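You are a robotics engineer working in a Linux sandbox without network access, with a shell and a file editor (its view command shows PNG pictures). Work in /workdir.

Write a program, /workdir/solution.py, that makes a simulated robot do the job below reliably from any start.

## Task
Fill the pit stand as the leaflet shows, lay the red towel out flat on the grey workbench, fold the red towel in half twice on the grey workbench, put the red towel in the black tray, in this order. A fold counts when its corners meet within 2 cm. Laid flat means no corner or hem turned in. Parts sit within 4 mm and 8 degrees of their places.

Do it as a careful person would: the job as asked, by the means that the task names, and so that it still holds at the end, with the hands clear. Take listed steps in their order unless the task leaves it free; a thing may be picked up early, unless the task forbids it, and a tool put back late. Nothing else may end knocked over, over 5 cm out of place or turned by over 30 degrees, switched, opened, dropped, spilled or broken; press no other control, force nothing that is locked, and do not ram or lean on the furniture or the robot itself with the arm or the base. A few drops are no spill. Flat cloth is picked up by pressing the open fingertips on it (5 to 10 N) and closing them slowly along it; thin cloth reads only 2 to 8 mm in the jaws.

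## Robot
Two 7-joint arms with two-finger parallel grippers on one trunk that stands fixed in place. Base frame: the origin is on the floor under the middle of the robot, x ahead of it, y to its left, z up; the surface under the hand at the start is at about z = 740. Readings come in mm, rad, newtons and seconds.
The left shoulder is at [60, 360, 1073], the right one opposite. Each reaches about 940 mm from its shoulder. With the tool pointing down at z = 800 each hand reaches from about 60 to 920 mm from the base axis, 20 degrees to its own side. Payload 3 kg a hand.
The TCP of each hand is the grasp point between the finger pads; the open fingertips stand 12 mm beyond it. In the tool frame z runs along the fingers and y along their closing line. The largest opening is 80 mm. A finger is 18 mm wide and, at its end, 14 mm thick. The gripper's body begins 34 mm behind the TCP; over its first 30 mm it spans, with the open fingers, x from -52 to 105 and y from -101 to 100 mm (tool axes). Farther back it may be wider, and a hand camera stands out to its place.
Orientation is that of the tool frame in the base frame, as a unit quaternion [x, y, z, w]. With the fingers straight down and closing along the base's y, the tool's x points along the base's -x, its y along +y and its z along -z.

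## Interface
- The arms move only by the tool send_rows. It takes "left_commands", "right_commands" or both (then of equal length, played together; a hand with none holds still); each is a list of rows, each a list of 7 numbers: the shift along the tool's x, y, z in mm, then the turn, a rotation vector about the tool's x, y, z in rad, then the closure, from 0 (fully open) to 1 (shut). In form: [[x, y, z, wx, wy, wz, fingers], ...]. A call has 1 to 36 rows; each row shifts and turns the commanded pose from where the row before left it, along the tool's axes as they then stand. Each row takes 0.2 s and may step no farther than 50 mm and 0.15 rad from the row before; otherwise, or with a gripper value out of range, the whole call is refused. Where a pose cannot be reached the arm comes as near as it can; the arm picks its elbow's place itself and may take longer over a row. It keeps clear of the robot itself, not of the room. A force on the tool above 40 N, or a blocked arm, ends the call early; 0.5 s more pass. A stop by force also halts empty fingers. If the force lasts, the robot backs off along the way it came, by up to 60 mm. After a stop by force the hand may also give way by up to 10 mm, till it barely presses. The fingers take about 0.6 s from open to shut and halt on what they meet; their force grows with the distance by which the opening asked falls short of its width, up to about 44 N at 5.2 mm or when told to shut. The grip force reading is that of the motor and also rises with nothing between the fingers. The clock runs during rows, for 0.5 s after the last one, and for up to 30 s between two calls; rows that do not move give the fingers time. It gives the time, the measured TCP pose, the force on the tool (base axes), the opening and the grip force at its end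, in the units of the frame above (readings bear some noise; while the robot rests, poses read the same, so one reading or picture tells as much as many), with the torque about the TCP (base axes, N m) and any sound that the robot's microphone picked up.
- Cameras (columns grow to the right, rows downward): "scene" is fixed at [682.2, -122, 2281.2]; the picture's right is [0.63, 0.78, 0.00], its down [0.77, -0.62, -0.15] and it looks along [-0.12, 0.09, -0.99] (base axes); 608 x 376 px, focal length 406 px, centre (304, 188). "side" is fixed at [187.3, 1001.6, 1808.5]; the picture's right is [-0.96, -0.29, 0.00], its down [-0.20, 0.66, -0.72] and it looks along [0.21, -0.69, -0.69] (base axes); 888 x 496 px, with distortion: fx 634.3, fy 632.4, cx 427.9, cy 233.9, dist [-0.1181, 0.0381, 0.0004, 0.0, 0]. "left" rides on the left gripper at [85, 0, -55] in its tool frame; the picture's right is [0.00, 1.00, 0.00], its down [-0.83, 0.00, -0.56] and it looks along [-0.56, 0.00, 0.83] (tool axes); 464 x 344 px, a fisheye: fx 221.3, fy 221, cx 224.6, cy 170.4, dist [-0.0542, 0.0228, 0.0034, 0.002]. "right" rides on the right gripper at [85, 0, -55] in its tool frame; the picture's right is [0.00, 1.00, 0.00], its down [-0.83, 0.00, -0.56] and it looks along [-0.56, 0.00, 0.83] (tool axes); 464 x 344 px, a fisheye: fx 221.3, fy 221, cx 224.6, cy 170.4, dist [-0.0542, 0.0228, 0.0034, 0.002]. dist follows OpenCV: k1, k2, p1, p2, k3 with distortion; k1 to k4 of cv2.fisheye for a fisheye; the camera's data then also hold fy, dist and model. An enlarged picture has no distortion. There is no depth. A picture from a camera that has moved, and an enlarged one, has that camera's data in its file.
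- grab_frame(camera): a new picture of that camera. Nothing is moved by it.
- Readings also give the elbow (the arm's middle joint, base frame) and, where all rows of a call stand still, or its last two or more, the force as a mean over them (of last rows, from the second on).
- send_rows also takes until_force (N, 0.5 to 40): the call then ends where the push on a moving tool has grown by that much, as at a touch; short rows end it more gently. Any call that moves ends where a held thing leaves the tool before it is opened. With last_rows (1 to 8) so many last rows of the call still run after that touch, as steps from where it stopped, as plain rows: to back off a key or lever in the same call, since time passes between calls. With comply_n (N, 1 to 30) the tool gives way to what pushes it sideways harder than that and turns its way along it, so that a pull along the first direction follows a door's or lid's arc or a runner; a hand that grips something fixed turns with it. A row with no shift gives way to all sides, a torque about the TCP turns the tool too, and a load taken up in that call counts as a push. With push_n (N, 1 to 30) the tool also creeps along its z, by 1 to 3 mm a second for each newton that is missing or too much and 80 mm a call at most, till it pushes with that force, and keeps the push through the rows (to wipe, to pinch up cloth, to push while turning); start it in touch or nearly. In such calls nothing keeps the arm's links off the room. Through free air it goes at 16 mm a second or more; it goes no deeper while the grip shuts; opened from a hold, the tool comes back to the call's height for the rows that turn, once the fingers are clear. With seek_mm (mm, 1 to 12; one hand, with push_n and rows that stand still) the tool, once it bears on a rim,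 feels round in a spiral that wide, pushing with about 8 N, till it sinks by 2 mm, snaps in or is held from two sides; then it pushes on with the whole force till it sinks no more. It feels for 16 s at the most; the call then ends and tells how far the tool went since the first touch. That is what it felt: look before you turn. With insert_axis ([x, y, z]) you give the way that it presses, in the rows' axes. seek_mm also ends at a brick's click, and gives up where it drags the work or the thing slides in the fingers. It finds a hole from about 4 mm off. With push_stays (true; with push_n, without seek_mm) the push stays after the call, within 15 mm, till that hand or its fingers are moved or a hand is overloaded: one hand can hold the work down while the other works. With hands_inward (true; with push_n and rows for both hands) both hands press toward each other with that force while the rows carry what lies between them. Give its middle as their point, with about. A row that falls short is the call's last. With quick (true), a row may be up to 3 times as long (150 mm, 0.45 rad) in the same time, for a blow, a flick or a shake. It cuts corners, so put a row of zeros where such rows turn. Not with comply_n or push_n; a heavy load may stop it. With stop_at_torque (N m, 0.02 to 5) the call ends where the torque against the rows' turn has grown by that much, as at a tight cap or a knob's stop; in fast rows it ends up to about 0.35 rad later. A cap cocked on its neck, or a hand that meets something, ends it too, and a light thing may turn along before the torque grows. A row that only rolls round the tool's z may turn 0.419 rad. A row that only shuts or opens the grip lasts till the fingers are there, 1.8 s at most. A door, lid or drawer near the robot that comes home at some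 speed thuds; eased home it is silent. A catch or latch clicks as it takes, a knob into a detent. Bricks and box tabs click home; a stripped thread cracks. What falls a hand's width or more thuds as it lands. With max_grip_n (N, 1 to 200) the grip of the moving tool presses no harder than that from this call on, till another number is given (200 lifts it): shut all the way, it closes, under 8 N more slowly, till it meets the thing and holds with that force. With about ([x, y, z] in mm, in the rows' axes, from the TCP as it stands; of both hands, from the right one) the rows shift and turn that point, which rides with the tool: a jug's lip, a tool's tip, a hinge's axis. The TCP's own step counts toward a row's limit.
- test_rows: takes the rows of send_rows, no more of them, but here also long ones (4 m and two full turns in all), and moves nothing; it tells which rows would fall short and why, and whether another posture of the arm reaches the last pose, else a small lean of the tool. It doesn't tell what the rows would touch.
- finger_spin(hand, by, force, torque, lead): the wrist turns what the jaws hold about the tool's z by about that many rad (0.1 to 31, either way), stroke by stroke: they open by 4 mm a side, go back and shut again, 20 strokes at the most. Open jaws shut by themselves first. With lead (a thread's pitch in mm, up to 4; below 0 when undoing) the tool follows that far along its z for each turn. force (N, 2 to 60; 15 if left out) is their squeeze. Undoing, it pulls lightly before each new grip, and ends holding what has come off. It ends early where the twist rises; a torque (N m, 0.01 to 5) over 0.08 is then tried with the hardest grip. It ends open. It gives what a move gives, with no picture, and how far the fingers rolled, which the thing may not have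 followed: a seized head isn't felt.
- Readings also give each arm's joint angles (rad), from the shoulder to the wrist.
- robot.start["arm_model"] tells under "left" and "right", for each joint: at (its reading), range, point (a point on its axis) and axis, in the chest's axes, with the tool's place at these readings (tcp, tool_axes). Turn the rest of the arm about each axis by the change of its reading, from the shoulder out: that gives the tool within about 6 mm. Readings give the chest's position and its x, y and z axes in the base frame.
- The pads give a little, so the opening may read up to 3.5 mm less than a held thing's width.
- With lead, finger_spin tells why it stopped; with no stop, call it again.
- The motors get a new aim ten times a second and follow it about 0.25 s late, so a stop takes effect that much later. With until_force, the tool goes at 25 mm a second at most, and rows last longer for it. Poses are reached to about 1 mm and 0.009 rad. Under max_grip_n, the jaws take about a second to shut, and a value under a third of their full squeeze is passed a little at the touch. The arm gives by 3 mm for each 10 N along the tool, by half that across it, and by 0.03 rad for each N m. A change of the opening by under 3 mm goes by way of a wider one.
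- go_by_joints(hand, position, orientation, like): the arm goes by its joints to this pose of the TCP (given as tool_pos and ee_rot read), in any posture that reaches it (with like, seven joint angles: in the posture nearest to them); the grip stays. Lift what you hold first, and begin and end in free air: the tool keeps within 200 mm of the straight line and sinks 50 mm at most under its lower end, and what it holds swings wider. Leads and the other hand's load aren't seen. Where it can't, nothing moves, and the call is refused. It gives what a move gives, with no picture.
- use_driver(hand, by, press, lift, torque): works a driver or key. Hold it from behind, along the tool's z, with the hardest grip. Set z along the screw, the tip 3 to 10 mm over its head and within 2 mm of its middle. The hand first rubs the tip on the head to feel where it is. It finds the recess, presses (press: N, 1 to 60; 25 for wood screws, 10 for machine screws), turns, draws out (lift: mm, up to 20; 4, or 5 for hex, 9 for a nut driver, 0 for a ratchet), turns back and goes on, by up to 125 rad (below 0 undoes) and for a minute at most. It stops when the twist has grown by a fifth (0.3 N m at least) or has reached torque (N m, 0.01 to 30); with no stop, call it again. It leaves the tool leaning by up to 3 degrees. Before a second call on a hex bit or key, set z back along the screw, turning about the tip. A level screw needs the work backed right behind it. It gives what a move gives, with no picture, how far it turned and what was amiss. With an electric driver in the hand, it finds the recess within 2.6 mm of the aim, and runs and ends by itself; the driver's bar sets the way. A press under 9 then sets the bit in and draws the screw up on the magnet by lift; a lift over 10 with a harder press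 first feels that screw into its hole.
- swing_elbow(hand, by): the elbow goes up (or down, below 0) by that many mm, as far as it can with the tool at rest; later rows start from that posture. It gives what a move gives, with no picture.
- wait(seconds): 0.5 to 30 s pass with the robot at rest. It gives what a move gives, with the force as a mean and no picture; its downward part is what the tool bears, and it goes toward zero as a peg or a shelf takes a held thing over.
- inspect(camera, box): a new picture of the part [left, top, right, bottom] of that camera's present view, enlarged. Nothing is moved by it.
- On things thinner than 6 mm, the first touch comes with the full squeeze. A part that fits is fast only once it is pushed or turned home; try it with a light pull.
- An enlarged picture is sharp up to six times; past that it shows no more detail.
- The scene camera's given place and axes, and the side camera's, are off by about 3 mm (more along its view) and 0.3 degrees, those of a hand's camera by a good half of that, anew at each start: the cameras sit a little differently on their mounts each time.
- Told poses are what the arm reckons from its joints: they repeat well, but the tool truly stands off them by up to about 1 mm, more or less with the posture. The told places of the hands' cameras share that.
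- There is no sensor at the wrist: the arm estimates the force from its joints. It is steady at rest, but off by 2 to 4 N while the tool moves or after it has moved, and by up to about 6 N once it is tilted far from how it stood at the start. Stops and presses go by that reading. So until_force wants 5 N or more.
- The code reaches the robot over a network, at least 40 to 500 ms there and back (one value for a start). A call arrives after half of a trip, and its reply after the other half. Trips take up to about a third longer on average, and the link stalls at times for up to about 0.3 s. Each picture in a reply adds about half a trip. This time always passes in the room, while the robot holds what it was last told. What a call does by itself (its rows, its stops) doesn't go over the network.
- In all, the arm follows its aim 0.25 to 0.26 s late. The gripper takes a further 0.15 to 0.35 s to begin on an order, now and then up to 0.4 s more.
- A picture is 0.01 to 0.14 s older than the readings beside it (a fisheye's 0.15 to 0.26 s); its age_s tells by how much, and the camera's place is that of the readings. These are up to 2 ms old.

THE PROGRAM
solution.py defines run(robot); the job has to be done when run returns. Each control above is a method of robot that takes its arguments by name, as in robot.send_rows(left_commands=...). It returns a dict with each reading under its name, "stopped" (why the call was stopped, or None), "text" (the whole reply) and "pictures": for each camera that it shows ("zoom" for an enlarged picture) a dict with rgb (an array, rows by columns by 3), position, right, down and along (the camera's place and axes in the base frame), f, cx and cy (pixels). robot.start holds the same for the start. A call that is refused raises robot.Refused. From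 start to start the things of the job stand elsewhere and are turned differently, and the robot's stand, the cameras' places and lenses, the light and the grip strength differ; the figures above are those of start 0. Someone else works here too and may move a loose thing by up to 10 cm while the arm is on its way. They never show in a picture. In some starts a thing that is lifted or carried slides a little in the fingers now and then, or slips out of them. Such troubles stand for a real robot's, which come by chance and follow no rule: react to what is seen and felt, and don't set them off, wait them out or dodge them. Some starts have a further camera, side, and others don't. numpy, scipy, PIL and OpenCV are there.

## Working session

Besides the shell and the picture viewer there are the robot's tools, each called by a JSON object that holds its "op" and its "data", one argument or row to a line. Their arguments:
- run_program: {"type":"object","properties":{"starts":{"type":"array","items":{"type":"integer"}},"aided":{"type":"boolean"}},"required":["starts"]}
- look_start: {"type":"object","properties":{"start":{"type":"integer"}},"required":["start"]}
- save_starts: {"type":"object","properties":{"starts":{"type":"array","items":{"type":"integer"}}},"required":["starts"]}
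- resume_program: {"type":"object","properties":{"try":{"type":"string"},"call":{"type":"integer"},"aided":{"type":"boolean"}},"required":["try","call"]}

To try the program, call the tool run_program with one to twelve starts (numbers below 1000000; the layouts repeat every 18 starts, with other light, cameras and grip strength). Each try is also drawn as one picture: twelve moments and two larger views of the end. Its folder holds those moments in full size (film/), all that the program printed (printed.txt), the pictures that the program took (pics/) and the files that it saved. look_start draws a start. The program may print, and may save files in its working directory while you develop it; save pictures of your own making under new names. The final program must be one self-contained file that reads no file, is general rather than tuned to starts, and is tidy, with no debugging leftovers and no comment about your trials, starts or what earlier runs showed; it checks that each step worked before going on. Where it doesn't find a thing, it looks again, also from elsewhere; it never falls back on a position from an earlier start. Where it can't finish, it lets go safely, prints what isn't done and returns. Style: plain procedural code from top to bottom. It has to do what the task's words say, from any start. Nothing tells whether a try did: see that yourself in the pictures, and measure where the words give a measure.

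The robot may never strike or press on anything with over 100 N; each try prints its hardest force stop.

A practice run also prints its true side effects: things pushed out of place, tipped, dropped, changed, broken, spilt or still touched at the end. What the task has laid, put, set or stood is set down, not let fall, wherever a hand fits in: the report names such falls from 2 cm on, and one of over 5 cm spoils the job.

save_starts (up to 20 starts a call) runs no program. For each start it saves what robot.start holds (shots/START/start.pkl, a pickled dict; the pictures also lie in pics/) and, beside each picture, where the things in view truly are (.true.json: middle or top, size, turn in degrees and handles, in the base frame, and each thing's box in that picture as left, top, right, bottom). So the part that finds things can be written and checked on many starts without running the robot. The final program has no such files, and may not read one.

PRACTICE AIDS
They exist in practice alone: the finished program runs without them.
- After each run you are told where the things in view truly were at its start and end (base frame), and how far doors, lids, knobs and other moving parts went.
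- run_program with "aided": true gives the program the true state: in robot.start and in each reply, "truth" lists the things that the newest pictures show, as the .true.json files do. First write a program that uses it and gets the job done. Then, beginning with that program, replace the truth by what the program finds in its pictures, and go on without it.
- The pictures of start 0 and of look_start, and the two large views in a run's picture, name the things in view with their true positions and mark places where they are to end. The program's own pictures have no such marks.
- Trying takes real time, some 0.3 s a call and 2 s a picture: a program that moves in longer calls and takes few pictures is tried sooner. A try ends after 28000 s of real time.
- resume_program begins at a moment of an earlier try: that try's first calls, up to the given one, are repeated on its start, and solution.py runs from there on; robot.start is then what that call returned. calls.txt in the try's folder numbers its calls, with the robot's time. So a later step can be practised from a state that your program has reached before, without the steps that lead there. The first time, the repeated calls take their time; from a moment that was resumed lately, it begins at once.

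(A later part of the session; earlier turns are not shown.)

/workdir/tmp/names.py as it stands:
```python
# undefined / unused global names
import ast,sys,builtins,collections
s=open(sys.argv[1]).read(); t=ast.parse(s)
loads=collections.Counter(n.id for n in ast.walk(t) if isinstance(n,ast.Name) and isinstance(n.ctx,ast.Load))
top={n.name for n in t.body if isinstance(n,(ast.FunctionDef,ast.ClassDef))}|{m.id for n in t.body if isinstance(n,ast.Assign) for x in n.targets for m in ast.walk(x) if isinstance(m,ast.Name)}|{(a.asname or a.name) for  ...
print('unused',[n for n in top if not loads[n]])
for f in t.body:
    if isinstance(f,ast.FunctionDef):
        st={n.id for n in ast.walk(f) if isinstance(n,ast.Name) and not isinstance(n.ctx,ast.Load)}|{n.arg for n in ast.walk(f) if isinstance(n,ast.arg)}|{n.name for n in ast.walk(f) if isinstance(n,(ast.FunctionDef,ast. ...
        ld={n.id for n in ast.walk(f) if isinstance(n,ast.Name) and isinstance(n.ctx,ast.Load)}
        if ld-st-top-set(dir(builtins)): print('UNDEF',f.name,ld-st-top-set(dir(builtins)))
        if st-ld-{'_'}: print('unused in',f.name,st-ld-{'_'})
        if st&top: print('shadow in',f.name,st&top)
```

```bash
cd /workdir && cat src/g_towel.py src/h_run.py
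```

```text
# ---------------------------------------------------------------- handling the towel

INSET = 16.0
PINCH_HOVER = 110.0
GENTLE_GRIP = 15.0
HANG = 250.0
RUN_UP = 225.0
# The fingertips' way into the tray: along its diagonal, from its middle, and above the bench.
INTO_TRAY = [(-175, 0, 100), (-110, 0, 110), (0, 0, 80), (56, 0, 42), (68, 0, 24)]
# By the layers that are pinched at a hem (0: only the topmost, away from the hem): the opening, the hand's slant,
# and the height from which the fingertips feel their way down.
PINCH_OPENING = {0: 28.0, 1: 44.0, 2: 44.0, 4: 60.0}
SLANT = {0: 0.0, 1: 4.5, 2: 9.0, 4: 13.5}
FEEL_FROM = {0: 22.0, 1: 10.0, 2: 10.0, 4: 16.0}
# By the layers that are folded over: how far short of their goal the fingers stop, since they have gathered some cloth,
# and how far to the side, since the upper layers shift back in the next fold and on the way into the tray.
GATHERED = {1: {'left': 38.0, 'right': 30.0}, 2: {'left': 25.0, 'right': 30.0}}
FOLD_OFFSET = {1: {'left': 11.0, 'right': 3.0}, 2: {'left': -4.0, 'right': -2.0}}
# Gathering a hem draws the towel over the bench. By the layers: how far it was drawn, and how far the stroke moves on.
DRAWN = 12.0
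MAKE_UP = {1: ((-1, 8, 16), (31, 4, -4)), 2: ((-8, 4, 20, 32), (28, 16, -16, -28))}
ONE_CORNER = np.zeros((1, 3))
# A slide of the tray is a shift along x and y and a turn about its middle. So far off its place the tray may be left.
TRAY_PLAY = np.array([18.0, 18.0, 8.0])


def strokes(path, outward, onward, layers, every=1, slants=0.0, **notes):
    """The ways for a hand to pinch so many layers at a hem and take its fingertips along a path.

    One finger comes down beside the hem, on its outward side; the hand slants so that this finger reaches the bench.
    A slant is a level vector: where the hand's top goes, and by how many degrees. In the end the hand leaves onward
    and upward. The planner gets only every so many poses of the path.
    """
    options, outward, slants = [], np.broadcast_to(outward, np.shape(path)), np.zeros(np.shape(path)) + slants
    slants[0] = SLANT[layers] * outward[0]
    for side, lean in itertools.product((-90, 90), (0, -8, 8, -16, 16, -24, 22)):
        course = [shift(place) @ turn(np.cross(UP, slant), length(slant))
                  @ pointing_down(np.zeros(3), heading(out) + side, lean) @ shift(0, 0, -12)
                  for place, out, slant in zip(path, outward, slants)]
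        poses = [raised(course[0], PINCH_HOVER), *course[::every], shift(22 * onward + 80 * UP) @ course[-1]]
        options.append(dict(notes, opening=PINCH_OPENING[layers], course=np.array(course), onward=onward, lean=(side, lean),
                            poses=poses, cost=(abs(lean) + length(slants[-1])) / 8))
    return options


def plan_strokes(options, ignore=()):
    """The best way for each of the hands to make one of its strokes; None if there is none."""
    opening = next(iter(options.values()))[0]['opening']
    if len(options) == 2:
        best = best_pair(options, opening, ignore)
        return best and {hand: best[hand] for hand in HANDS}
    (hand, choices), = options.items()
    ways = ways_to_do(hand, choices, opening, ignore, S['parked'][OTHER[hand]])
    return {hand: ways[0]} if ways else None


def cheapest(plans):
    return min(filter(None, plans), key=lambda plan: sum(stroke['cost'] for stroke in plan.values()), default=None)


def plan_for_either_hand(options):
    return cheapest(plan_strokes({hand: options}) for hand in HANDS)


def go_by_corner(hand, stroke, towel):
    """Shifts the stroke to where the hand sees the corner that it is to pinch."""
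    stroke['shifted'] = corner_shift(hand, towel, stroke['corner'], np.zeros(3))
    stroke['course'] = shift(stroke['shifted']) @ stroke['course']


def go_by_goal(hand, stroke, towel):
    """Shifts a fold's stroke to where the hand sees its goal; that also tells how much cloth the fingers hold."""
    expected, onward = stroke['shifted'] - DRAWN * stroke['onward'], stroke['onward']
    offset = corner_shift(hand, towel, stroke['goal'], expected) - expected
    stroke['goal seen'] = stroke['goal'] + expected + offset
    offset += (np.interp(DRAWN - offset @ onward, *MAKE_UP[towel['layers']]) - offset @ onward) * onward
    stroke['course'] = shift(offset) @ stroke['course']


def drawn_goal(hand, stroke, towel):
    """Where the goal of a fold has been drawn to, as the hand sees it before it lets go. The fingers may hide its tip."""
    onward, aside, goal = stroke['onward'], stroke['aside'], stroke['goal'] + stroke['shifted']
    view = look(hand, carry(shift(goal - 5 * onward), ring(50, 0)))
    tw('goal_' + hand)
    place, = outermost(view, goal, [3 * onward + aside], towel['layers'])
    return place + max((stroke['goal seen'] - place) @ aside, 0) * aside


def pinch(plan, towel, above):
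    """Pinches the towel where the planned strokes begin; the fingertips feel their way down from so far above."""
    park('left')
    if 'right' not in plan:
        park('right')
    for hand in reversed(plan):
        travel(hand, plan[hand]['joints'][0])
    move({hand: [stroke['opening']] for hand, stroke in plan.items()})
    for hand, stroke in plan.items():
        go_by_corner(hand, stroke, towel)
    tools = {hand: stroke['course'][0] @ shift(0, 0, -above) for hand, stroke in plan.items()}
    move({hand: [raised(tool, 20), tool] for hand, tool in tools.items()}, pace=20.0)
    for hand, stroke in plan.items():
        corner_shift(hand, towel, stroke['corner'], stroke['shifted'])
    S['strokes'] = {hand: stroke['course'][:1] for hand, stroke in plan.items()}
    for force, wider in ((7.0, 0), (9.0, 8), (10.0, 16)):
        move({hand: int(3 + 0.4 * above) * [plan[hand]['opening'] + wider] + 6 * [0.0] for hand in tools},
             push_n=force, max_grip_n=GENTLE_GRIP)
        log('pinched', [(h, plan[h]['lean'], pose_of(h)[2, 3], width_of(h)) for h in tools])
        tools = {hand: tool for hand, tool in tools.items() if width_of(hand) < 1.0}
        if not tools:
            return
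        move({hand: [pose_of(hand) @ shift(0, 0, -8), plan[hand]['opening'] + wider + 8] for hand in tools})
    raise Trouble('the fingers do not catch the towel')


def follow(plan, *stretch, pace=25.0):
    """Takes the pinched towel along a stretch of the planned strokes; tells whether it is still in the fingers."""
    S['strokes'] = {hand: stroke['course'] for hand, stroke in plan.items()}
    move({hand: stroke['course'][slice(*stretch)] for hand, stroke in plan.items()}, pace=pace)
    return min(map(width_of, plan)) > 1.0


def release(plan, sense=1):
    """Opens the fingers gently, tips the gathered hem over and rises."""
    move({hand: [width_of(hand) + wider for wider in (6, 13, 20)] for hand in plan})
    S['strokes'] = {}
    move({hand: [shift(sense * on * stroke['onward'] + up * UP) @ pose_of(hand) for on, up in ((0, 6), (22, 12), (22, 80))]
          for hand, stroke in plan.items()}, pace=15.0)


def set_towel_down():
    """Takes what the fingers hold of the towel to the end of their strokes, and lets go of it there."""
    if S['strokes']:
        passed = max(length(place_of(course - pose_of(hand))).argmin() for hand, course in S['strokes'].items())
        move({hand: course[passed:] for hand, course in S['strokes'].items()}, pace=20.0, may_stop=True)
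        move({hand: [20.0, 32.0] for hand in S['strokes']}, may_stop=True)
        S['strokes'] = {}
    for hand in HANDS:
        rise(hand)


# ---------------------------------------------------------------- folding

def arc(begin, end):
    """The way of a hem that is folded over. It comes down at a low angle, so that the cloth stays taut."""
    angle = np.linspace(0, np.pi, 13)[:, None]
    left = (1 + np.cos(angle)) / 2
    return end - left * (end - begin) + np.minimum(0.38 * np.sin(angle), 0.55 * left) * length(end - begin) * UP


def fold_strokes(corners, layers, inset=INSET):
    """Each hand's ways to fold one layer from right to left, or two layers away from the robot."""
    corners = np.roll(corners, layers - 2, 0)
    options = {}
    for hand, (corner, goal, beside, across) in (('left', corners[[0, 3, 1, 2]]), ('right', corners[[1, 2, 0, 3]])):
        onward, offset = unit(goal - corner), FOLD_OFFSET[layers][hand] * unit(corners[1] - corners[0])
        aside = unit(goal - across)
        path = arc(corner + INSET * onward + inset * unit(beside - corner),
                   goal + offset - GATHERED[layers][hand] * onward - inset * aside + (2 * LAYER * layers - 1) * UP)
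        options[hand] = strokes(path, -onward, onward, layers, 6, corner=corner, goal=goal, aside=aside)
    return options


def plan_fold(corners, layers):
    """The strokes of a fold, or None. Where room is short, they begin farther from the corners, or one hand folds alone."""
    plan = plan_strokes(fold_strokes(corners, layers))
    for inset in (32, 56):
        options = fold_strokes(corners, layers, inset)
        plan = plan or (plan_strokes(options) if layers == 1 else plan_for_either_hand(options['left']))
    return plan


def fold(towel):
    """Folds the towel in half; on the way the hands look where the corners have to go."""
    plan = plan_fold(quadrangle(towel), towel['layers'])
    if not plan:
        S['sheet'] = None
        return lay_flat(towel)
    pinch(plan, towel, FEEL_FROM[towel['layers']])
    tw('pinched')
    if not follow(plan, 1, 5):
        follow(plan, 3, None, -1)
        return release(plan, -1)
    follow(plan, 5, 9)
    S['folds'] += 1
    S['corners laid'] = [(stroke['goal'], 0.0) for stroke in plan.values()]
    S['unchecked'] = [(stroke['onward'] + stroke['aside'], []) for stroke in plan.values()]
    for hand, stroke in plan.items():
        go_by_goal(hand, stroke, towel)
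    tw('mid')
    follow(plan, 9, None, pace=15.0)
    for hand, (_, hidden), pile in zip(plan, S['unchecked'], (S['piles'][-1], ONE_CORNER)):
        hidden.extend(drawn_goal(hand, plan[hand], towel) + pile)
    tw('end')
    return release(plan)


# ---------------------------------------------------------------- making room

def edge_of(pose, size=TOWEL_SIZE):
    corners = rectangle(pose, size)
    return np.linspace(corners, np.roll(corners, 1, 0), 12).reshape(-1, 3)


def slid_tray(slide):
    """The tray's pose when it is slid so from its own place."""
    x, y, angle = slide - S['tray slid']
    return shift(x, y, 0) @ S['poses']['tray'] @ turn(UP, angle)


@contextlib.contextmanager
def supposing_tray(slide):
    """Lets the planner suppose for a while that the tray is slid so."""
    tray = S['poses']['tray']
    note('tray', 'tray', slid_tray(slide))
    yield
    note('tray', 'tray', tray)


def tray_aside(edges):
    """How far to the right of its place the tray has to be to clear each of the edges; infinite if the bench ends before."""
    tray = slid_tray(0)
    most = carry(inverse(S['poses']['bench']), solid_of('tray', tray))[:, 1].min() + BENCH_SIZE[1] / 2 - 10
    asides = np.arange(0, max(most, 1), 10)
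    local = (edges + asides[:, None, None, None] * (0, 1, 0) - place_of(tray)) @ tray[:3, :3]
    enough = length(np.maximum(np.abs(local[..., :2]) - TRAY_SIZE / 2, 0)).min(-1) > 40
    return np.where(enough.any(0), asides[enough.argmax(0)], np.inf)


def can_fold_on(sheet, aside, size):
    """Tells whether both folds can be made on a towel of this size."""
    with supposing_tray((0, -aside, 0)):
        return (plan_strokes(fold_strokes(rectangle(sheet @ shift(6, size[1] / 2 - 74, 0), (size[0], 148)), 2))
                and plan_strokes(fold_strokes(rectangle(sheet @ shift(6, 0, 0), size), 1)))


def choose_sheet():
    """Where the towel is to be laid flat."""
    middle = place_of(S['poses']['bench'])
    sheets = np.array([shift(at_height(middle + (x, y, 0), CLOTH_Z)) @ turn(UP, angle)
                       for x in range(-250, -120, 10) for y in range(-280, -60, 10) for angle in range(-16, 17, 8)])
    edges = np.array([edge_of(sheet) for sheet in sheets])
    aside = tray_aside(edges)
    balls = np.vstack([carry(pointing_down((x, 146, 14), 90, 8), HAND_BALLS[:, :3]) for x in (-135, 122)])
    balls = np.array([carry(sheet, balls) for sheet in sheets])
    hand_room = np.min([(distance_to(name, balls) - np.tile(HAND_BALLS[:, 3], 2)).min(1)
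                        for name in S['obstacles'] if name != 'tray'], 0)
    room = free_room(edges, ['tray']).min(1)
    room_ahead = free_room(edges + (HANG - 150) * sheets[:, None, :3, 0], ['tray']).min(1)
    cost = (length((place_of(sheets) - (530, -90, CLOTH_Z)) / 70) ** 2 + [abs(heading(sheet[:3, 0]) + 5) / 8 for sheet in sheets]
            + 3 * gap_cost(room - 6) + np.maximum(30 - hand_room, 0) / 4 + 8 * (hand_room < 0) + np.maximum(-room_ahead, 0) / 5
            + 2 * (aside > 0) + aside / 60 + 50 * (room < 6))
    likely = []
    while len(likely) < 20 and np.isfinite(cost.min()):
        likely.append(cost.argmin())
        cost += 5 * (length(edges - edges[likely[-1]]).max(1) < 20)
    for spare, best in itertools.product(((30, 12), (14, 8), (2, 2)), likely):
        if can_fold_on(sheets[best], aside[best], TOWEL_SIZE + spare):
            log('sheet', spare, likely.index(best), place_of(sheets[best]) - middle, round(heading(sheets[best][:3, 0])), 'aside', aside[best], 'room %.0f hand %.0f' % (room[best], hand_room[best]))
            return sheets[best]
    raise Trouble('there is no room to lay the towel flat')


def find_tray(views):
    """Finds the tray anew in the first of the views that shows it; gives the slide from where it was thought to be."""
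    before = S['poses']['tray']
    for view in views:
        pose, share = refine(view, SHAPES['tray'], before, ON_THE_LEVEL, 5.0)
        log('tray share', view['camera'], share, place_of(pose - before))
        if share < 0.55:
            pose = find_large(view, 'tray') if 'along' not in view else None
        if pose is not None:
            note('tray', 'tray', pose)
            return np.array([*place_of(pose - before)[:2], wrap(heading(pose[:3, 0]) - heading(before[:3, 0]), 90)])
    raise Trouble('the tray is not seen')


def depth_in_tray(places):
    """How far inside the tray's rim the places are."""
    return (TRAY_SIZE / 2 - np.abs(carry(inverse(S['poses']['tray']), places)[..., :2])).min(-1)


def look_at_tray(hand):
    return find_tray(itertools.chain([look(hand, solid_of('tray', S['poses']['tray']))], clear_views()))


def slide_tray(slide):
    """Takes the tray by its rim, clear of the towel, and slides it till it is so far from its own place."""
    stages = np.linspace(S['tray slid'], slide, 3)
    trays, options = np.array([slid_tray(stage) for stage in stages]), []
    for quarter, half in enumerate(np.tile(TRAY_SIZE / 2, 2)):
        sides = trays @ turn(UP, 90 * quarter) @ shift(half + 3.5, 0, 18)
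        dislike = (3 * abs(sides[0, :3, 1] @ unit(place_of(sides[-1] - sides[0])))
                   + max(35 - length((S['towel']['rim'] - place_of(sides[0]))[:, :2]).min(), 0) / 2)
        options += [dict(o, cost=o['cost'] + dislike, outward=way(90 * quarter))
                    for o in strokes(place_of(sides), sides[:, :3, 0], np.zeros(3), 0)]
    plan = plan_strokes({'right': options}, ['tray'])
    if not plan:
        raise Trouble('the tray cannot be slid')
    park('left')
    travel('right', plan['right']['joints'][0])
    move({'right': [26.0]})
    if length(look_at_tray('right')) > 25 or length(joints_of('right') - plan['right']['joints'][0]) > 0.3:
        return
    on_rim = inverse(trays[0]) @ plan['right']['course'][0]
    begin = S['poses']['tray'] @ on_rim
    move({'right': [raised(begin, 20)]}, pace=20.0)
    if lower_to_touch('right', begin, 8.0) and pose_of('right')[2, 3] > begin[2, 3] + 6:
        raise Trouble('the hand met something at the rim of the tray')
    course = [slid_tray(stage) @ shift(-5 * plan['right']['outward']) @ on_rim for stage in stages[1:]]
    for steps in ([8.0, 0.0, 0.0, 0.0], course, [18.0], [raised(course[-1], 80)]):
        move({'right': steps}, pace=12.0, may_stop=True, max_grip_n=200.0)
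    note('tray', 'tray', slid_tray(slide))
    S['tray slid'] = stages[-1]
    S['tray slid'] += look_at_tray('right')
    log('tray slid', S['tray slid'], 'asked', np.array(slide))


def return_tray():
    """Tells whether the tray is at its own place; if not, slides it there."""
    if (np.abs(S['tray slid']) < TRAY_PLAY).all():
        return True
    slide_tray((0, 0, 0))
    return False


# ---------------------------------------------------------------- laying the towel flat

def corner_pinch(corner, toward, layers):
    """Where to pinch a corner, and the way out across the hem that runs most nearly in that direction."""
    hem, other = sorted(corner['hems'], key=lambda hem: -hem @ toward)
    inward = unit(other - (other @ hem) * hem)
    return corner['place'] + INSET * (1 if layers else 2) * (inward + hem * (1 + max(other @ hem, 0))), -inward


def drag(towel, corner, layers, path, above):
    """Takes a corner along a path, which is reckoned from where it lies; False if no hand can."""
    options = []
    for toward in corner['hems']:
        begin, outward = corner_pinch(corner, toward, layers)
        options += strokes(begin + [np.zeros(3), *path], outward, outward, layers, corner=corner['place'])
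    plan = plan_for_either_hand(options)
    if plan:
        log('drag', list(plan), path[-1])
        pinch(plan, towel, above)
        follow(plan, 1, None)
        release(plan)
        S['corners laid'] = [(corner['place'] + path[-1], corner['doubt'] - 1)]
    return bool(plan)


def drag_closer(towel, corner, layers):
    """Pulls the towel by a corner toward the near left of its place, into the left hand's reach; False if that is no use.

    A pull across the towel only turns the corner over, so it uses up more of the patience.
    """
    by = carry(S['sheet'], (-40, 110, 0)) - corner['place']
    by = unit(by) * min(length(by), np.clip(length((corner['place'] - shoulder('left'))[:2]) - 750, 80, 260))
    path = [45 * UP, 0.8 * by + 40 * UP, by + 3 * UP]
    if S['drags'] > 5 or length(by) < 50 or not drag(towel, corner, layers, path, FEEL_FROM[layers]):
        return False
    S['drags'] += 1 if by @ (corner['place'] - towel['rim'].mean(0)) > 0 else 3
    return True


def shake_out(towel):
    """Lifts a folded or bunched towel high by one layer of a corner and trails it onto its place; False if no hand can."""
    def doubt(corner):
        return corner['doubt'] / 2 - corner['place'] @ way(45) / 60 + (S['shakes'] + S['troubles']) * S['chance'].random()

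    for corner, side in itertools.product(sorted(towel['corners'], key=doubt), (1, -1)):
        top, end = carry(S['sheet'], [(190, -110 * side, 400), (-100, 110 * side, 10)]) - corner['place']
        if drag(towel, corner, 0, [250 * UP, top, end], 45.0 if depth_in_tray(corner['place']) > -60 else FEEL_FROM[0]):
            S['shakes'], S['drags'] = S['shakes'] + 1, 0
            return True
    return False


def plan_spread(sheet, corners, layers):
    """The strokes that lift the towel by two corners, let it hang and draw it down onto the bench; or None.

    They go farther than the towel is long: the drag pulls out pleats, and a hem that has turned under.
    """
    across = corners['left']['place'] - corners['right']['place']
    options, span, ahead = {}, length(across) - 2 * INSET, sheet[:3, 0]
    for hand in HANDS:
        begin, outward = corner_pinch(corners[hand], -SIDE[hand] * across, layers)
        slack, taut = SIDE[hand] * min(span - 20, 230) / 2, SIDE[hand] * (TOWEL_SIZE[1] / 2 - INSET - 1.5)
        path = carry(sheet, [(HANG, slack, 330), (HANG, taut, 330), (HANG - 4, taut, 295), (HANG - 70, taut, 245),
                             (65, taut, 140), (-40, taut, 45), (-114, taut, 3)])
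        outward = 2 * [outward] + 7 * [np.sign(outward @ np.cross(across, UP)) * ahead]
        options[hand] = [option for last in (0, 14) for option in strokes(
            [begin, begin + 170 * UP, *path], outward, -ahead, layers, 2,
            np.outer((0, 0, -22, -22, -22, -18, -10, 0, last), ahead), corner=corners[hand]['place'])]
    return plan_strokes(options)


def spread(towel, corners, layers):
    """Spreads the towel by two corners; False if the hands can't."""
    plan = plan_spread(S['sheet'], corners, layers)
    if not plan:
        return False
    log('spread', layers)
    pinch(plan, towel, FEEL_FROM[layers])
    S['spreads'], S['drags'] = S['spreads'] + 1, 0
    follow(plan, 1, 3, pace=30.0)
    if move({hand: [plan[hand]['course'][3]] for hand in HANDS}, pace=5.0, may_stop=True, until_force=7.0):
        for hand, stroke in plan.items():
            short = place_of(pose_of(hand) - stroke['course'][3])
            stroke['course'] = shift(short + 2 * unit(short)) @ stroke['course']
    follow(plan, 4, None)
    log('pinched widths', width_of('left'), width_of('right'))
    release(plan)
    S['corners laid'] = [(place_of(stroke['course'][-1]) + 25 * stroke['onward'], corners[hand]['doubt'] + 0.5)
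                         for hand, stroke in plan.items()]
    return True


def lay_flat(towel):
    """One step toward a flat towel: makes room, pulls it within reach, or spreads it by two corners."""
    if S['sheet'] is None:
        S['sheet'] = choose_sheet()
    S['folds'], S['in tray'] = None, False
    if depth_in_tray(towel['rim']).max() > 20:
        if not shake_out(towel):
            raise Trouble('no hand can take the towel off the tray')
        return None
    if level_distance('tray', edge_of(S['sheet'])).min() < 22:
        aside = tray_aside(edge_of(S['sheet'])[None])[0]
        if np.isinf(aside):
            S['sheet'] = None
            raise Trouble('the tray is in the way')
        return slide_tray((0, -aside, 0))
    if S['spreads'] and towel['size'].max() < 230 and shake_out(towel):
        return None

    def doubt(pair):
        across = pair[0]['place'] - pair[1]['place']
        return (pair[0]['doubt'] + pair[1]['doubt'] + max(length(across) - 335, 150 - length(across), 0) / 10
                + abs(wrap(heading(across) - 90)) / 90 + S['spreads'] * S['chance'].random())

    stacked = shortfall(towel) < 40 and towel['size'].prod() < 0.7 * TOWEL_SIZE.prod()
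    layers = 0 if S['spreads'] and stacked else 1
    pairs = sorted(((doubt(pair), *pair) for pair in itertools.permutations(towel['corners'], 2)
                    if pair[0]['place'][1] > pair[1]['place'][1] - 100), key=lambda entry: entry[0])
    log('pairs', [(round(d, 1), l['place'][:2].astype(int), r['place'][:2].astype(int)) for d, l, r in pairs[:3]])
    while pairs:
        likely = [entry for entry in pairs if entry[0] < pairs[0][0] + 1.5]
        pairs = pairs[len(likely):]
        if (any(spread(towel, {'left': left, 'right': right}, layers) for _, left, right in likely)
                or any(drag_closer(towel, corner, layers) for corner in likely[0][1:])
                or S['drags'] > 5 and shake_out(towel)):
            return None
    raise Trouble('no hand can get at a corner of the towel')


# ---------------------------------------------------------------- putting the towel away

def closed_corner(towel):
    return towel['rim'][np.argmax(towel['rim'] @ towel['pose'][:3, :3] @ way(-135))]


def diagonal(tray, place):
    """The tray's pose on the bench, with x along the diagonal that leads away from the place."""
    return min((raised_to(tray, BENCH_Z) @ turn(UP, 45 + 90 * quarter) for quarter in range(4)),
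               key=lambda pose: carry(inverse(pose), place)[0])


def plan_transfer(towel, slide):
    """The stroke that draws the folded towel by its closed corner over a corner of the tray, slid so; or None.

    The open corners trail on the bench and over the rim, which keeps them together as long as the way is straight.
    """
    apex = closed_corner(towel)
    tray = diagonal(slid_tray(slide), apex)
    onward, outward = tray[:3, 0], unit(apex - towel['rim'].mean(0))
    begin = apex - 22 * outward + 6 * UP
    path = [begin, begin + 28 * UP, *carry(tray, INTO_TRAY)]
    cost = (max(385 - length((path[-1] - shoulder('right'))[:2]), 0) / 12 + abs(wrap(heading(onward) - heading(outward))) / 12
            + max(length(carry(inverse(tray), apex)[:2] + (RUN_UP, 0)) - 20, 0) + 3 * (slide is not S['tray slid']))
    with supposing_tray(slide):
        return plan_for_either_hand([dict(option, cost=option['cost'] + cost) for slant in (0, 15) for option in strokes(
            path, 2 * [outward] + 5 * [onward], onward, 4, slants=-slant * onward, corner=apex, slide=slide)])


def slides_in_line(apex):
    """The slides after which the tray stands free, with its diagonal pointing at the towel's closed corner."""
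    home = slid_tray(0)
    for bearing in range(-145, -80, 10):
        slide = np.array([*(apex + RUN_UP * way(bearing) - place_of(home))[:2], wrap(bearing + 127 - heading(home[:3, 0]), 90) + 8])
        edge = edge_of(slid_tray(slide), TRAY_SIZE)
        if free_room(np.maximum(edge, (apex[0] - 150, -np.inf, 0)), ['tray']).min() > 8 and bench_margin(edge).min() > -40:
            yield slide


def put_in_tray(towel):
    """Draws the folded towel into the tray, or first slides the tray into line."""
    plan = cheapest(plan_transfer(towel, slide) for slide in [S['tray slid'], *slides_in_line(closed_corner(towel))])
    if not plan:
        return lay_flat(towel)
    hand, = plan
    log('transfer', hand, plan[hand]['lean'], plan[hand]['cost'], plan[hand]['slide'], heading(plan[hand]['onward']))
    if plan[hand]['slide'] is not S['tray slid']:
        return slide_tray(plan[hand]['slide'])
    pinch(plan, towel, FEEL_FROM[4])
    tw('held')
    S['in tray'], S['unchecked'] = True, [(-plan[hand]['onward'], [])]
    follow(plan, 1, 3, pace=12.0)
    with contextlib.suppress(Trouble):
        close_view = look(hand, solid_of('tray', S['poses']['tray']))
        moved = find_tray(itertools.chain([close_view], itertools.islice(charts(), len(S['fixed']))))
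        if length(moved) > 10:
            plan[hand]['course'] = shift(*moved[:2], 0) @ plan[hand]['course']
    follow(plan, 3, None, pace=12.0)
    return release(plan)


def tend_towel():
    """Looks how far the towel has got and takes the next step; tells whether all is done."""
    towel = S['towel'] = see_towel(2 ** (S['folds'] or 0))
    tw('seen')
    log('size', towel['size'], 'short %.0f' % shortfall(towel))
    with contextlib.suppress(Trouble):
        find_tray([towel['view']])
    if lies_flat(towel):
        S.update({'folds': 0, 'spreads': 1, 'shakes': 0, 'flat size': towel['size'], 'piles': [ONE_CORNER],
                  'attempts': S['attempts'] + (S['folds'] is None)})
        fold(dict(towel, layers=1))
    elif S['folds'] == 2 and lies_folded(towel, S['flat size'] / (1, 2)):
        S['folds'], S['unchecked'] = 1, [(way(135), []), (way(45), [])]
    elif not (S['folds'] and lies_folded(towel, S['flat size'] / (S['folds'], 2)) and corners_meet(towel)):
        lay_flat(towel)
    elif S['folds'] == 1:
        fold(towel)
    elif depth_in_tray(towel['rim']).max() < 0:
        put_in_tray(towel)
    elif depth_in_tray(towel['rim']).min() < -8:
        lay_flat(towel)
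    else:
        return return_tray()
    return False


def begin_with_towel():
    forget('towel')
    S.update({'folds': None, 'spreads': 0, 'shakes': 0, 'drags': 0, 'sheet': None, 'corners laid': [], 'strokes': {},
              'attempts': 0, 'unchecked': [], 'tray slid': np.zeros(3), 'in tray': False})


# ---------------------------------------------------------------- the job

def what_is_left():
    """The steps that are not done, in their order."""
    parts = [f'seat the {part["name"]}' for part in S['parts'] if not part['seated']]
    steps = ['lay the towel flat', 'fold it once', 'fold it again', 'put it in the tray, with the tray at its place']
    return parts + steps[0 if S.get('folds') is None else S['folds'] + 1:]


def park_hands():
    for hand in HANDS:
        park(hand)


def run(robot):
    prepare(robot)
    read_cameras()
    list_parts()
    tidying = [free_hands]
    try:
        fill_stand()
        persist(require, free_hands, 'tray')
        begin_with_towel()
        tidying = [set_towel_down, return_tray]
        persist(tend_towel, set_towel_down, steps=80)
        print(f'The stand is filled, and the towel lies folded in the tray, its corners about {corner_gaps()[0]:.0f} mm apart.')
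    except Trouble as trouble:
        print(f'Stopped, because {trouble}. Not done: {"; ".join(what_is_left())}.')
    for step in [*tidying, park_hands]:
        with contextlib.suppress(Trouble):
            step()
```

```bash
cd /workdir && ./mk a_core b_cam c_fit d_scene e_stand f_cloth g_towel h_run dev x4 && python3 tmp/names.py solution.py; cat src/f_cloth.py; cat src/dev.py src/x4.py
```

```text
unused ['time', 'peek']
shadow in outline {'run'}
unused in search {'place'}
shadow in refine {'spread'}
shadow in find_in_hand {'spread'}
shadow in spare_place {'apart'}
shadow in fit_stand {'spread'}
# ---------------------------------------------------------------- seeing the towel

TOWEL_SIZE = np.array([294.0, 312.0])
LAYER = 5.5
CLOTH_Z = BENCH_Z + 5.0
FOLD_TOLERANCE = 20.0


def square_about(middle, reach, z):
    """The points, a mm apart, of a level square: by rows along x, by columns along y."""
    return at_height(middle, z) + np.moveaxis(np.mgrid[-reach:reach + 1, -reach:reach + 1, :1][..., 0], 0, -1)


def footprint(view, middle, reach, layers):
    """How surely the towel, so many layers thick, covers each point of a square."""
    red = coloured(cv2.GaussianBlur(balanced(view), (0, 0), 0.8), 'towel')
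    return np.min([sample(red, project(view, square_about(middle, reach, BENCH_Z + z))) for z in (2, LAYER * layers)], 0)


def towel_rim(view, layers):
    """The outline of the largest red patch, anticlockwise with a point each mm; None unless all of it is seen."""
    middle, reach = place_of(S['poses']['bench']) - (0, 170, 0), 470
    mask = ndimage.binary_opening(footprint(view, middle, reach, layers) > 0.5)
    contours, _ = cv2.findContours(mask.astype(np.uint8), cv2.RETR_EXTERNAL, cv2.CHAIN_APPROX_NONE)
    if max(map(cv2.contourArea, contours), default=0) < 6000:
        return None
    rim = square_about(middle, reach, CLOTH_Z)[tuple(max(contours, key=cv2.contourArea)[:, 0].T[::-1])]
    pixels = project(view, rim)
    if not in_picture(view, pixels).all() or not sample(ndimage.minimum_filter(view['rgb'].max(2), 9), pixels).all():
        return None
    rim = ndimage.gaussian_filter1d(rim, 1.0, axis=0, mode='wrap')
    walked = np.cumsum(length(rim - np.roll(rim, 1, 0)))
    return np.column_stack([np.interp(np.arange(walked[-1]), walked, c, period=walked[-1]) for c in rim.T])


def bend(rim, near, far):
    """By how much the outline turns left at each point, between its stretches so far before and behind it."""
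    before, behind = np.roll(rim, near, 0) - np.roll(rim, far, 0), np.roll(rim, -far, 0) - np.roll(rim, -near, 0)
    return np.degrees(np.arctan2(np.cross(before, behind)[:, 2], (before * behind).sum(1)))


def corners_of(view, rim):
    """The outline's corners: place, directions of the two hems, and the doubt that it is a true corner lying flat."""
    turning, image = bend(rim, 0, 12), cv2.GaussianBlur(balanced(view), (0, 0), 1.5)
    corners = []
    for i in np.flatnonzero((turning == ndimage.maximum_filter1d(turning, 31, mode='wrap')) & (turning > 35)):
        around = np.roll(rim, -i, 0)
        hems = unit([around[28] - around[4], around[-28] - around[-4]])
        patch = sample(image, project(view, rim[i] + np.array(list(itertools.product(range(5, 32, 4), repeat=2))) @ hems))
        doubt = (abs(bend(rim, 3, 14)[i] - 90) / 20 + abs(bend(rim, 14, 36)[i] - 90) / 25
                 + max(70 - bend(rim, 0, 6)[i], 0) / 12 + 20 * (patch[:, 1] / (patch[:, 0] + 0.01)).std())
        doubt = min([doubt] + [before for place, before in S['corners laid'] if length(place - rim[i]) < 45])
        corners.append({'place': rim[i], 'hems': hems, 'doubt': doubt})
    return corners


def towel_in(view, layers):
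    """The towel as the view shows it, with its outline, its corners and the rectangle round it; or None."""
    rim = towel_rim(view, layers)
    if rim is None:
        return None
    centre, size, angle = cv2.minAreaRect(rim[:, :2].astype(np.float32))
    quarters = round(angle / 90)
    return {'view': view, 'layers': layers, 'rim': rim, 'corners': corners_of(view, rim), 'size': np.roll(size, quarters),
            'pose': shift(at_height(centre, CLOTH_Z)) @ turn(UP, angle - 90 * quarters)}


def look_down_on(pose, size):
    """The right hand's view from above of a rectangle on the bench."""
    over = at_height(place_of(pose), BENCH_Z + 230)
    go_to_one_of('right', [{'poses': [pointing_down(over - 50 * way(camera), camera, -25)], 'cost': 0}
                           for camera in range(0, 360, 30)])
    return look('right', rectangle(pose, size + 50))


def look_straight_down(place):
    """A close view of the place, with a hand's camera right above it; None if no hand gets there."""
    tools = [pointing_down(np.zeros(3), camera, lean) for camera in range(0, 360, 30) for lean in (-25, -15)]
    for hand in reversed(HANDS) if S['in tray'] else HANDS:
        options = [{'poses': [shift(at_height(place, BENCH_Z + 165) - place_of(tool @ S['mount'][hand])) @ tool], 'cost': 0}
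                   for tool in tools]
        if ways_to_do(hand, options, FULL_OPENING, (), S['parked'][OTHER[hand]]):
            park(OTHER[hand])
            go_to_one_of(hand, options, FULL_OPENING)
            move({hand: [FULL_OPENING]})
            return look(hand, carry(shift(place), ring(70, 0)))
    return None


def clear_views():
    """Views of the towel's and the tray's part of the bench, one after the other, with the arms out of the way."""
    for hand in HANDS:
        rise(hand)
    park('left')
    if S['in tray']:
        yield look_down_on(S['poses']['tray'], TRAY_SIZE)
    park('right', off_the_bench=True)
    middle = place_of(S['poses']['bench'])[:2].astype(int)
    yield from charts(area=(middle - (450, 640), middle + (380, 300)))


def see_towel(layers):
    for view in clear_views():
        towel = towel_in(view, layers)
        if towel:
            return towel
    raise Trouble('the towel is not seen')


def rectangle(pose, size):
    """The corners of a rectangle: near left, near right, far right, far left."""
    return carry(pose, np.array([(-1, 1, 0), (-1, -1, 0), (1, -1, 0), (1, 1, 0)]) * (*size, 0) / 2)


def quadrangle(towel):
    """The towel's four corners, each as far out as the outermost layers reach near it."""
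    rim, corners = carry(inverse(towel['pose']), towel['rim']), []
    for outward in rectangle(np.eye(4), (2, 2)):
        near = rim[length(rim - rim[np.argmax(rim @ outward)]) < 25]
        corners.append(outward * ((outward * near).max(0) - 2))
    return carry(towel['pose'], corners)


def shortfall(towel):
    """How far the outline stays, at most, inside its rectangle."""
    return (towel['size'] / 2 - np.abs(carry(inverse(towel['pose']), towel['rim'])[:, :2])).min(1).max()


def lies_flat(towel):
    return towel['size'].sum() > TOWEL_SIZE.sum() + 4 - S['spreads'] / 2 and shortfall(towel) < 12


def lies_folded(towel, size):
    """Tells whether the towel is a neat rectangle of this size."""
    log('folded size', towel['size'] - size, 'short %.0f' % shortfall(towel))
    return np.abs(towel['size'] - size).max() < 26 + 12 * S['in tray'] and shortfall(towel) < 22 + 8 * S['in tray']


def corner_shift(hand, towel, corner, expected):
    """How far off its place in the towel's view the hand's camera sees a corner of the towel."""
    view = look(hand, carry(shift(corner + expected), ring(min(pose_of(hand)[2, 3] - BENCH_Z + 15, 75), 0)))
    known = footprint(towel['view'], corner, 26, towel['layers'])
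    misfit = cv2.matchTemplate(footprint(view, corner + expected, 54, towel['layers']), known, cv2.TM_SQDIFF) / known.size
    offset = np.array([*np.unravel_index(misfit.argmin(), misfit.shape), 28]) - 28
    log('corner', hand, offset, 'misfit %.3f' % misfit.min())
    if misfit.min() > 0.1 + 0.03 * S['troubles'] or length(offset) > 26:
        raise Trouble('the towel is no longer where it was')
    return expected + offset


def outermost(view, place, directions, layers):
    """The points of the towel, near the place, that lie farthest out in each of the directions."""
    points = square_about(place, 45, CLOTH_Z)
    pixels = project(view, points)
    red = sample(view['rgb'], pixels)[..., 0] * (footprint(view, place, 45, layers) > 0.5) * in_picture(view, pixels)
    found = [patch for patch in patches(red > red.max() / 6) if len(patch) > 60]
    if not found:
        raise Trouble('the towel is no longer where it was')
    points = points[tuple(np.vstack(found).T[::-1])]
    return points[np.argmax(directions @ points.T, 1)]


def hem_depth(view, tip, across, along):
    """How far in from the tip of a pile of corners the hem of the top layer runs: it is the innermost sharp edge."""
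    depth, span = np.mgrid[50:-5:-1 / 3, 4:26:1 / 3]
    pixels = project(view, tip - depth[..., None] * across - span[..., None] * along)
    slope = 3 * ndimage.gaussian_filter(np.log(sample(view['rgb'], pixels).sum(2) + 10.0), (1.3, 5), (1, 0))
    edge = np.abs(slope - ndimage.median_filter(slope, (31, 1)))
    sharp = (edge > max(0.035, 8 * np.median(edge))) & (edge == ndimage.maximum_filter1d(edge, 5, 0))
    return np.percentile((depth * sharp).max(0), 60)


def piled_corners(towel, toward, hidden):
    """The corners of the layers, reckoned from the tip of their pile, at the towel's corner in that direction.

    The outline shows those that stand out, its hems show the top one, and the hidden ones were seen before.
    """
    signs = np.where(toward @ towel['pose'][:3, :2] > 0, 1, -1)
    outward = signs[:, None] * towel['pose'][:3, :2].T
    place = max(quadrangle(towel), key=lambda corner: corner @ outward.sum(0))
    view = look_straight_down(place)
    corners = outermost(view or towel['view'], place, [(3, 1), (1, 1), (1, 3)] @ outward, towel['layers']) @ outward.T
    tip = corners.max(0)
    if view:
        top = at_height(tip @ outward, floor_at(place) + LAYER * towel['layers'])
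        corners = [*corners, tip - [hem_depth(view, top, *hems) for hems in (outward, outward[::-1])],
                   *(np.minimum(outward @ corner + 2, tip) for corner in hidden)]
        tw('top_%d' % (3 if S['in tray'] else {(1, 1): 3, (-1, 1): 0}.get(tuple(signs), 2)))
    log('pile', np.round(corners - tip).astype(int).tolist())
    return (corners - tip) @ outward


def corner_gaps():
    return np.array([length(pile - pile[:, None]).max() for pile in S['piles']])


def corners_meet(towel):
    """Looks at the corners that were last laid on each other or moved; tells whether they meet.

    The open corner of the second fold has to leave some play for the way into the tray; the gaps at its rounded
    corner, and in the tray, read a little wide. Each new attempt is judged more mildly.
    """
    if S['unchecked']:
        S['piles'] = [piled_corners(towel, *pile) for pile in S['unchecked']]
        S['unchecked'] = []
    gaps = corner_gaps()
    log('GAPS', gaps, 'folds', S['folds'], 'tray', S['in tray'], 'attempt', S['attempts'])
    play = -2.5 if S['in tray'] else np.array([2.5, -4.0])[:len(gaps)] * (S['folds'] == 2)
    return (gaps + play).max() < FOLD_TOLERANCE + 0.7 * max(S['attempts'] - 1, 0)


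import pickle, time
np.set_printoptions(precision=1, suppress=True, linewidth=200)
def log(*a):
    with open('log.txt','a') as f: print('%6.1f #%d'%(S['now'].get('time_s',0),S.get('ncall',0)),*a,file=f)
_call=call
def call(control,**a):
    S['ncall']=S.get('ncall',0)+1
    r=_call(control,**a)
    if control!='inspect':
        with open('joints.txt','a') as f: print(S['ncall'],r['time_s'],control[:4],*[x for h in HANDS for x in (np.round(r[h+'_joint angles'],2).tolist(),np.round(r[h+'_tool_pos']).astype(int).tolist(),r[h+'_width'],int(length(r[h+'_ft_force'])))],file=f)
    if r.get('time_s',0)>PAR.get('cap',1e9): raise TimeoutError
    for l in r['text'].split('\n'):
        if not l.startswith(('left_','right_','time_s','chest','left joints','right joints','stops so','hardest press')) and len(l)>6 and 'of its own' not in l: log('  >>',control,l[:260])
    if r.get('truth'): S['lasttruth']=r['truth']
    for t in r.get('truth') or []:
        S.setdefault('truth',{})[t['name']]=t
    return r
def keep(v):
    S['nview']=n=S.get('nview',0)+1; v['n']=n
    pickle.dump(dict(v,truth=S.get('lasttruth'),now={k:x for k,x in S['now'].items() if k not in('pictures','text','arm_model','truth')}),open('v%03d.pkl'%n,'wb')); log('view',n,v['camera'])
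    return v
_look=look; _chart=chart
def look(*a,**k): return keep(_look(*a,**k))
def chart(*a,**k): return keep(_chart(*a,**k))
import traceback
def _wrap(name,after):
    f=globals()[name]
    def g(*a,**k):
        r=f(*a,**k); after(r,*a,**k); return r
    globals()[name]=g
_wrap('find_part',lambda r,v,p,*a,**k: log('find',p['name'],v['camera'],'%.2f'%S['score'],None if r is None else (carry(r,middle_of(SHAPES[p['kind']])),r[:3,2])))
_pick=pick
def pick(*a): log('plan',S['plan']); return _pick(*a)
_wrap('look_at_held',lambda r,h: log('held',h,S['score'],'w %.1f'%width_of(h),place_of(S['held'][h][1]),S['held'][h][1][:3,2]*57.3,err(S['held'][h][0],r,pose_of(h))))
def err(part,pose,tool):
    c=carry(pose,middle_of(SHAPES[part['kind']])); ts=[t for t in S.get('lasttruth') or [] if part['kind'] in t['name']]
    if not ts: return ''
    t=min(ts,key=lambda t:length(t['centre']-c)); tilt=np.degrees(np.arccos(np.clip(pose[2,2],-1,1)))
    return 'err %.1f %.1f %.1f / %.0f'%(*((c-t['centre'])@tool[:3,:3]),min(tilt-t['tilt'],tilt-180+t['tilt'],key=abs))
PAR={}
def tw(tag):
    t=[t for t in S.get('lasttruth') or [] if t['name']=='red towel']
    if t:
        c=np.array(t[0]['own_corners']); d=length(c[:,None,:2]-c[None,:,:2])
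        log('TOWEL',tag,t[0]['lies_open'],'top',t[0]['top_z'],c.astype(int).tolist(),np.sort(d[np.triu_indices(4,1)]).round())
def peek(tag,hand=None):
    hand=hand or max(HANDS,key=lambda h:pose_of(h)[0,3]-pose_of(h)[2,3]); keep(enlarge(hand,(90,50),(360,290))); tw(tag)
def dump():
    pickle.dump({k:v for k,v in S.items() if k not in('robot','now','cameras')},open('S%d.pkl'%S['ncall'],'wb'))
_tend=globals().get('tend_towel')
def tend_towel(): log('STEP'); dump(); return _tend()
def force_on(hand): return np.array(S['now'][hand + '_ft_force'])
_run=run
def run(robot):
    pickle.dump(robot.start,open('start.pkl','wb')); PAR['cap']=3500
    try: _run(robot); log('DONE')
    except Exception as e: log(traceback.format_exc()); print(repr(e))
```

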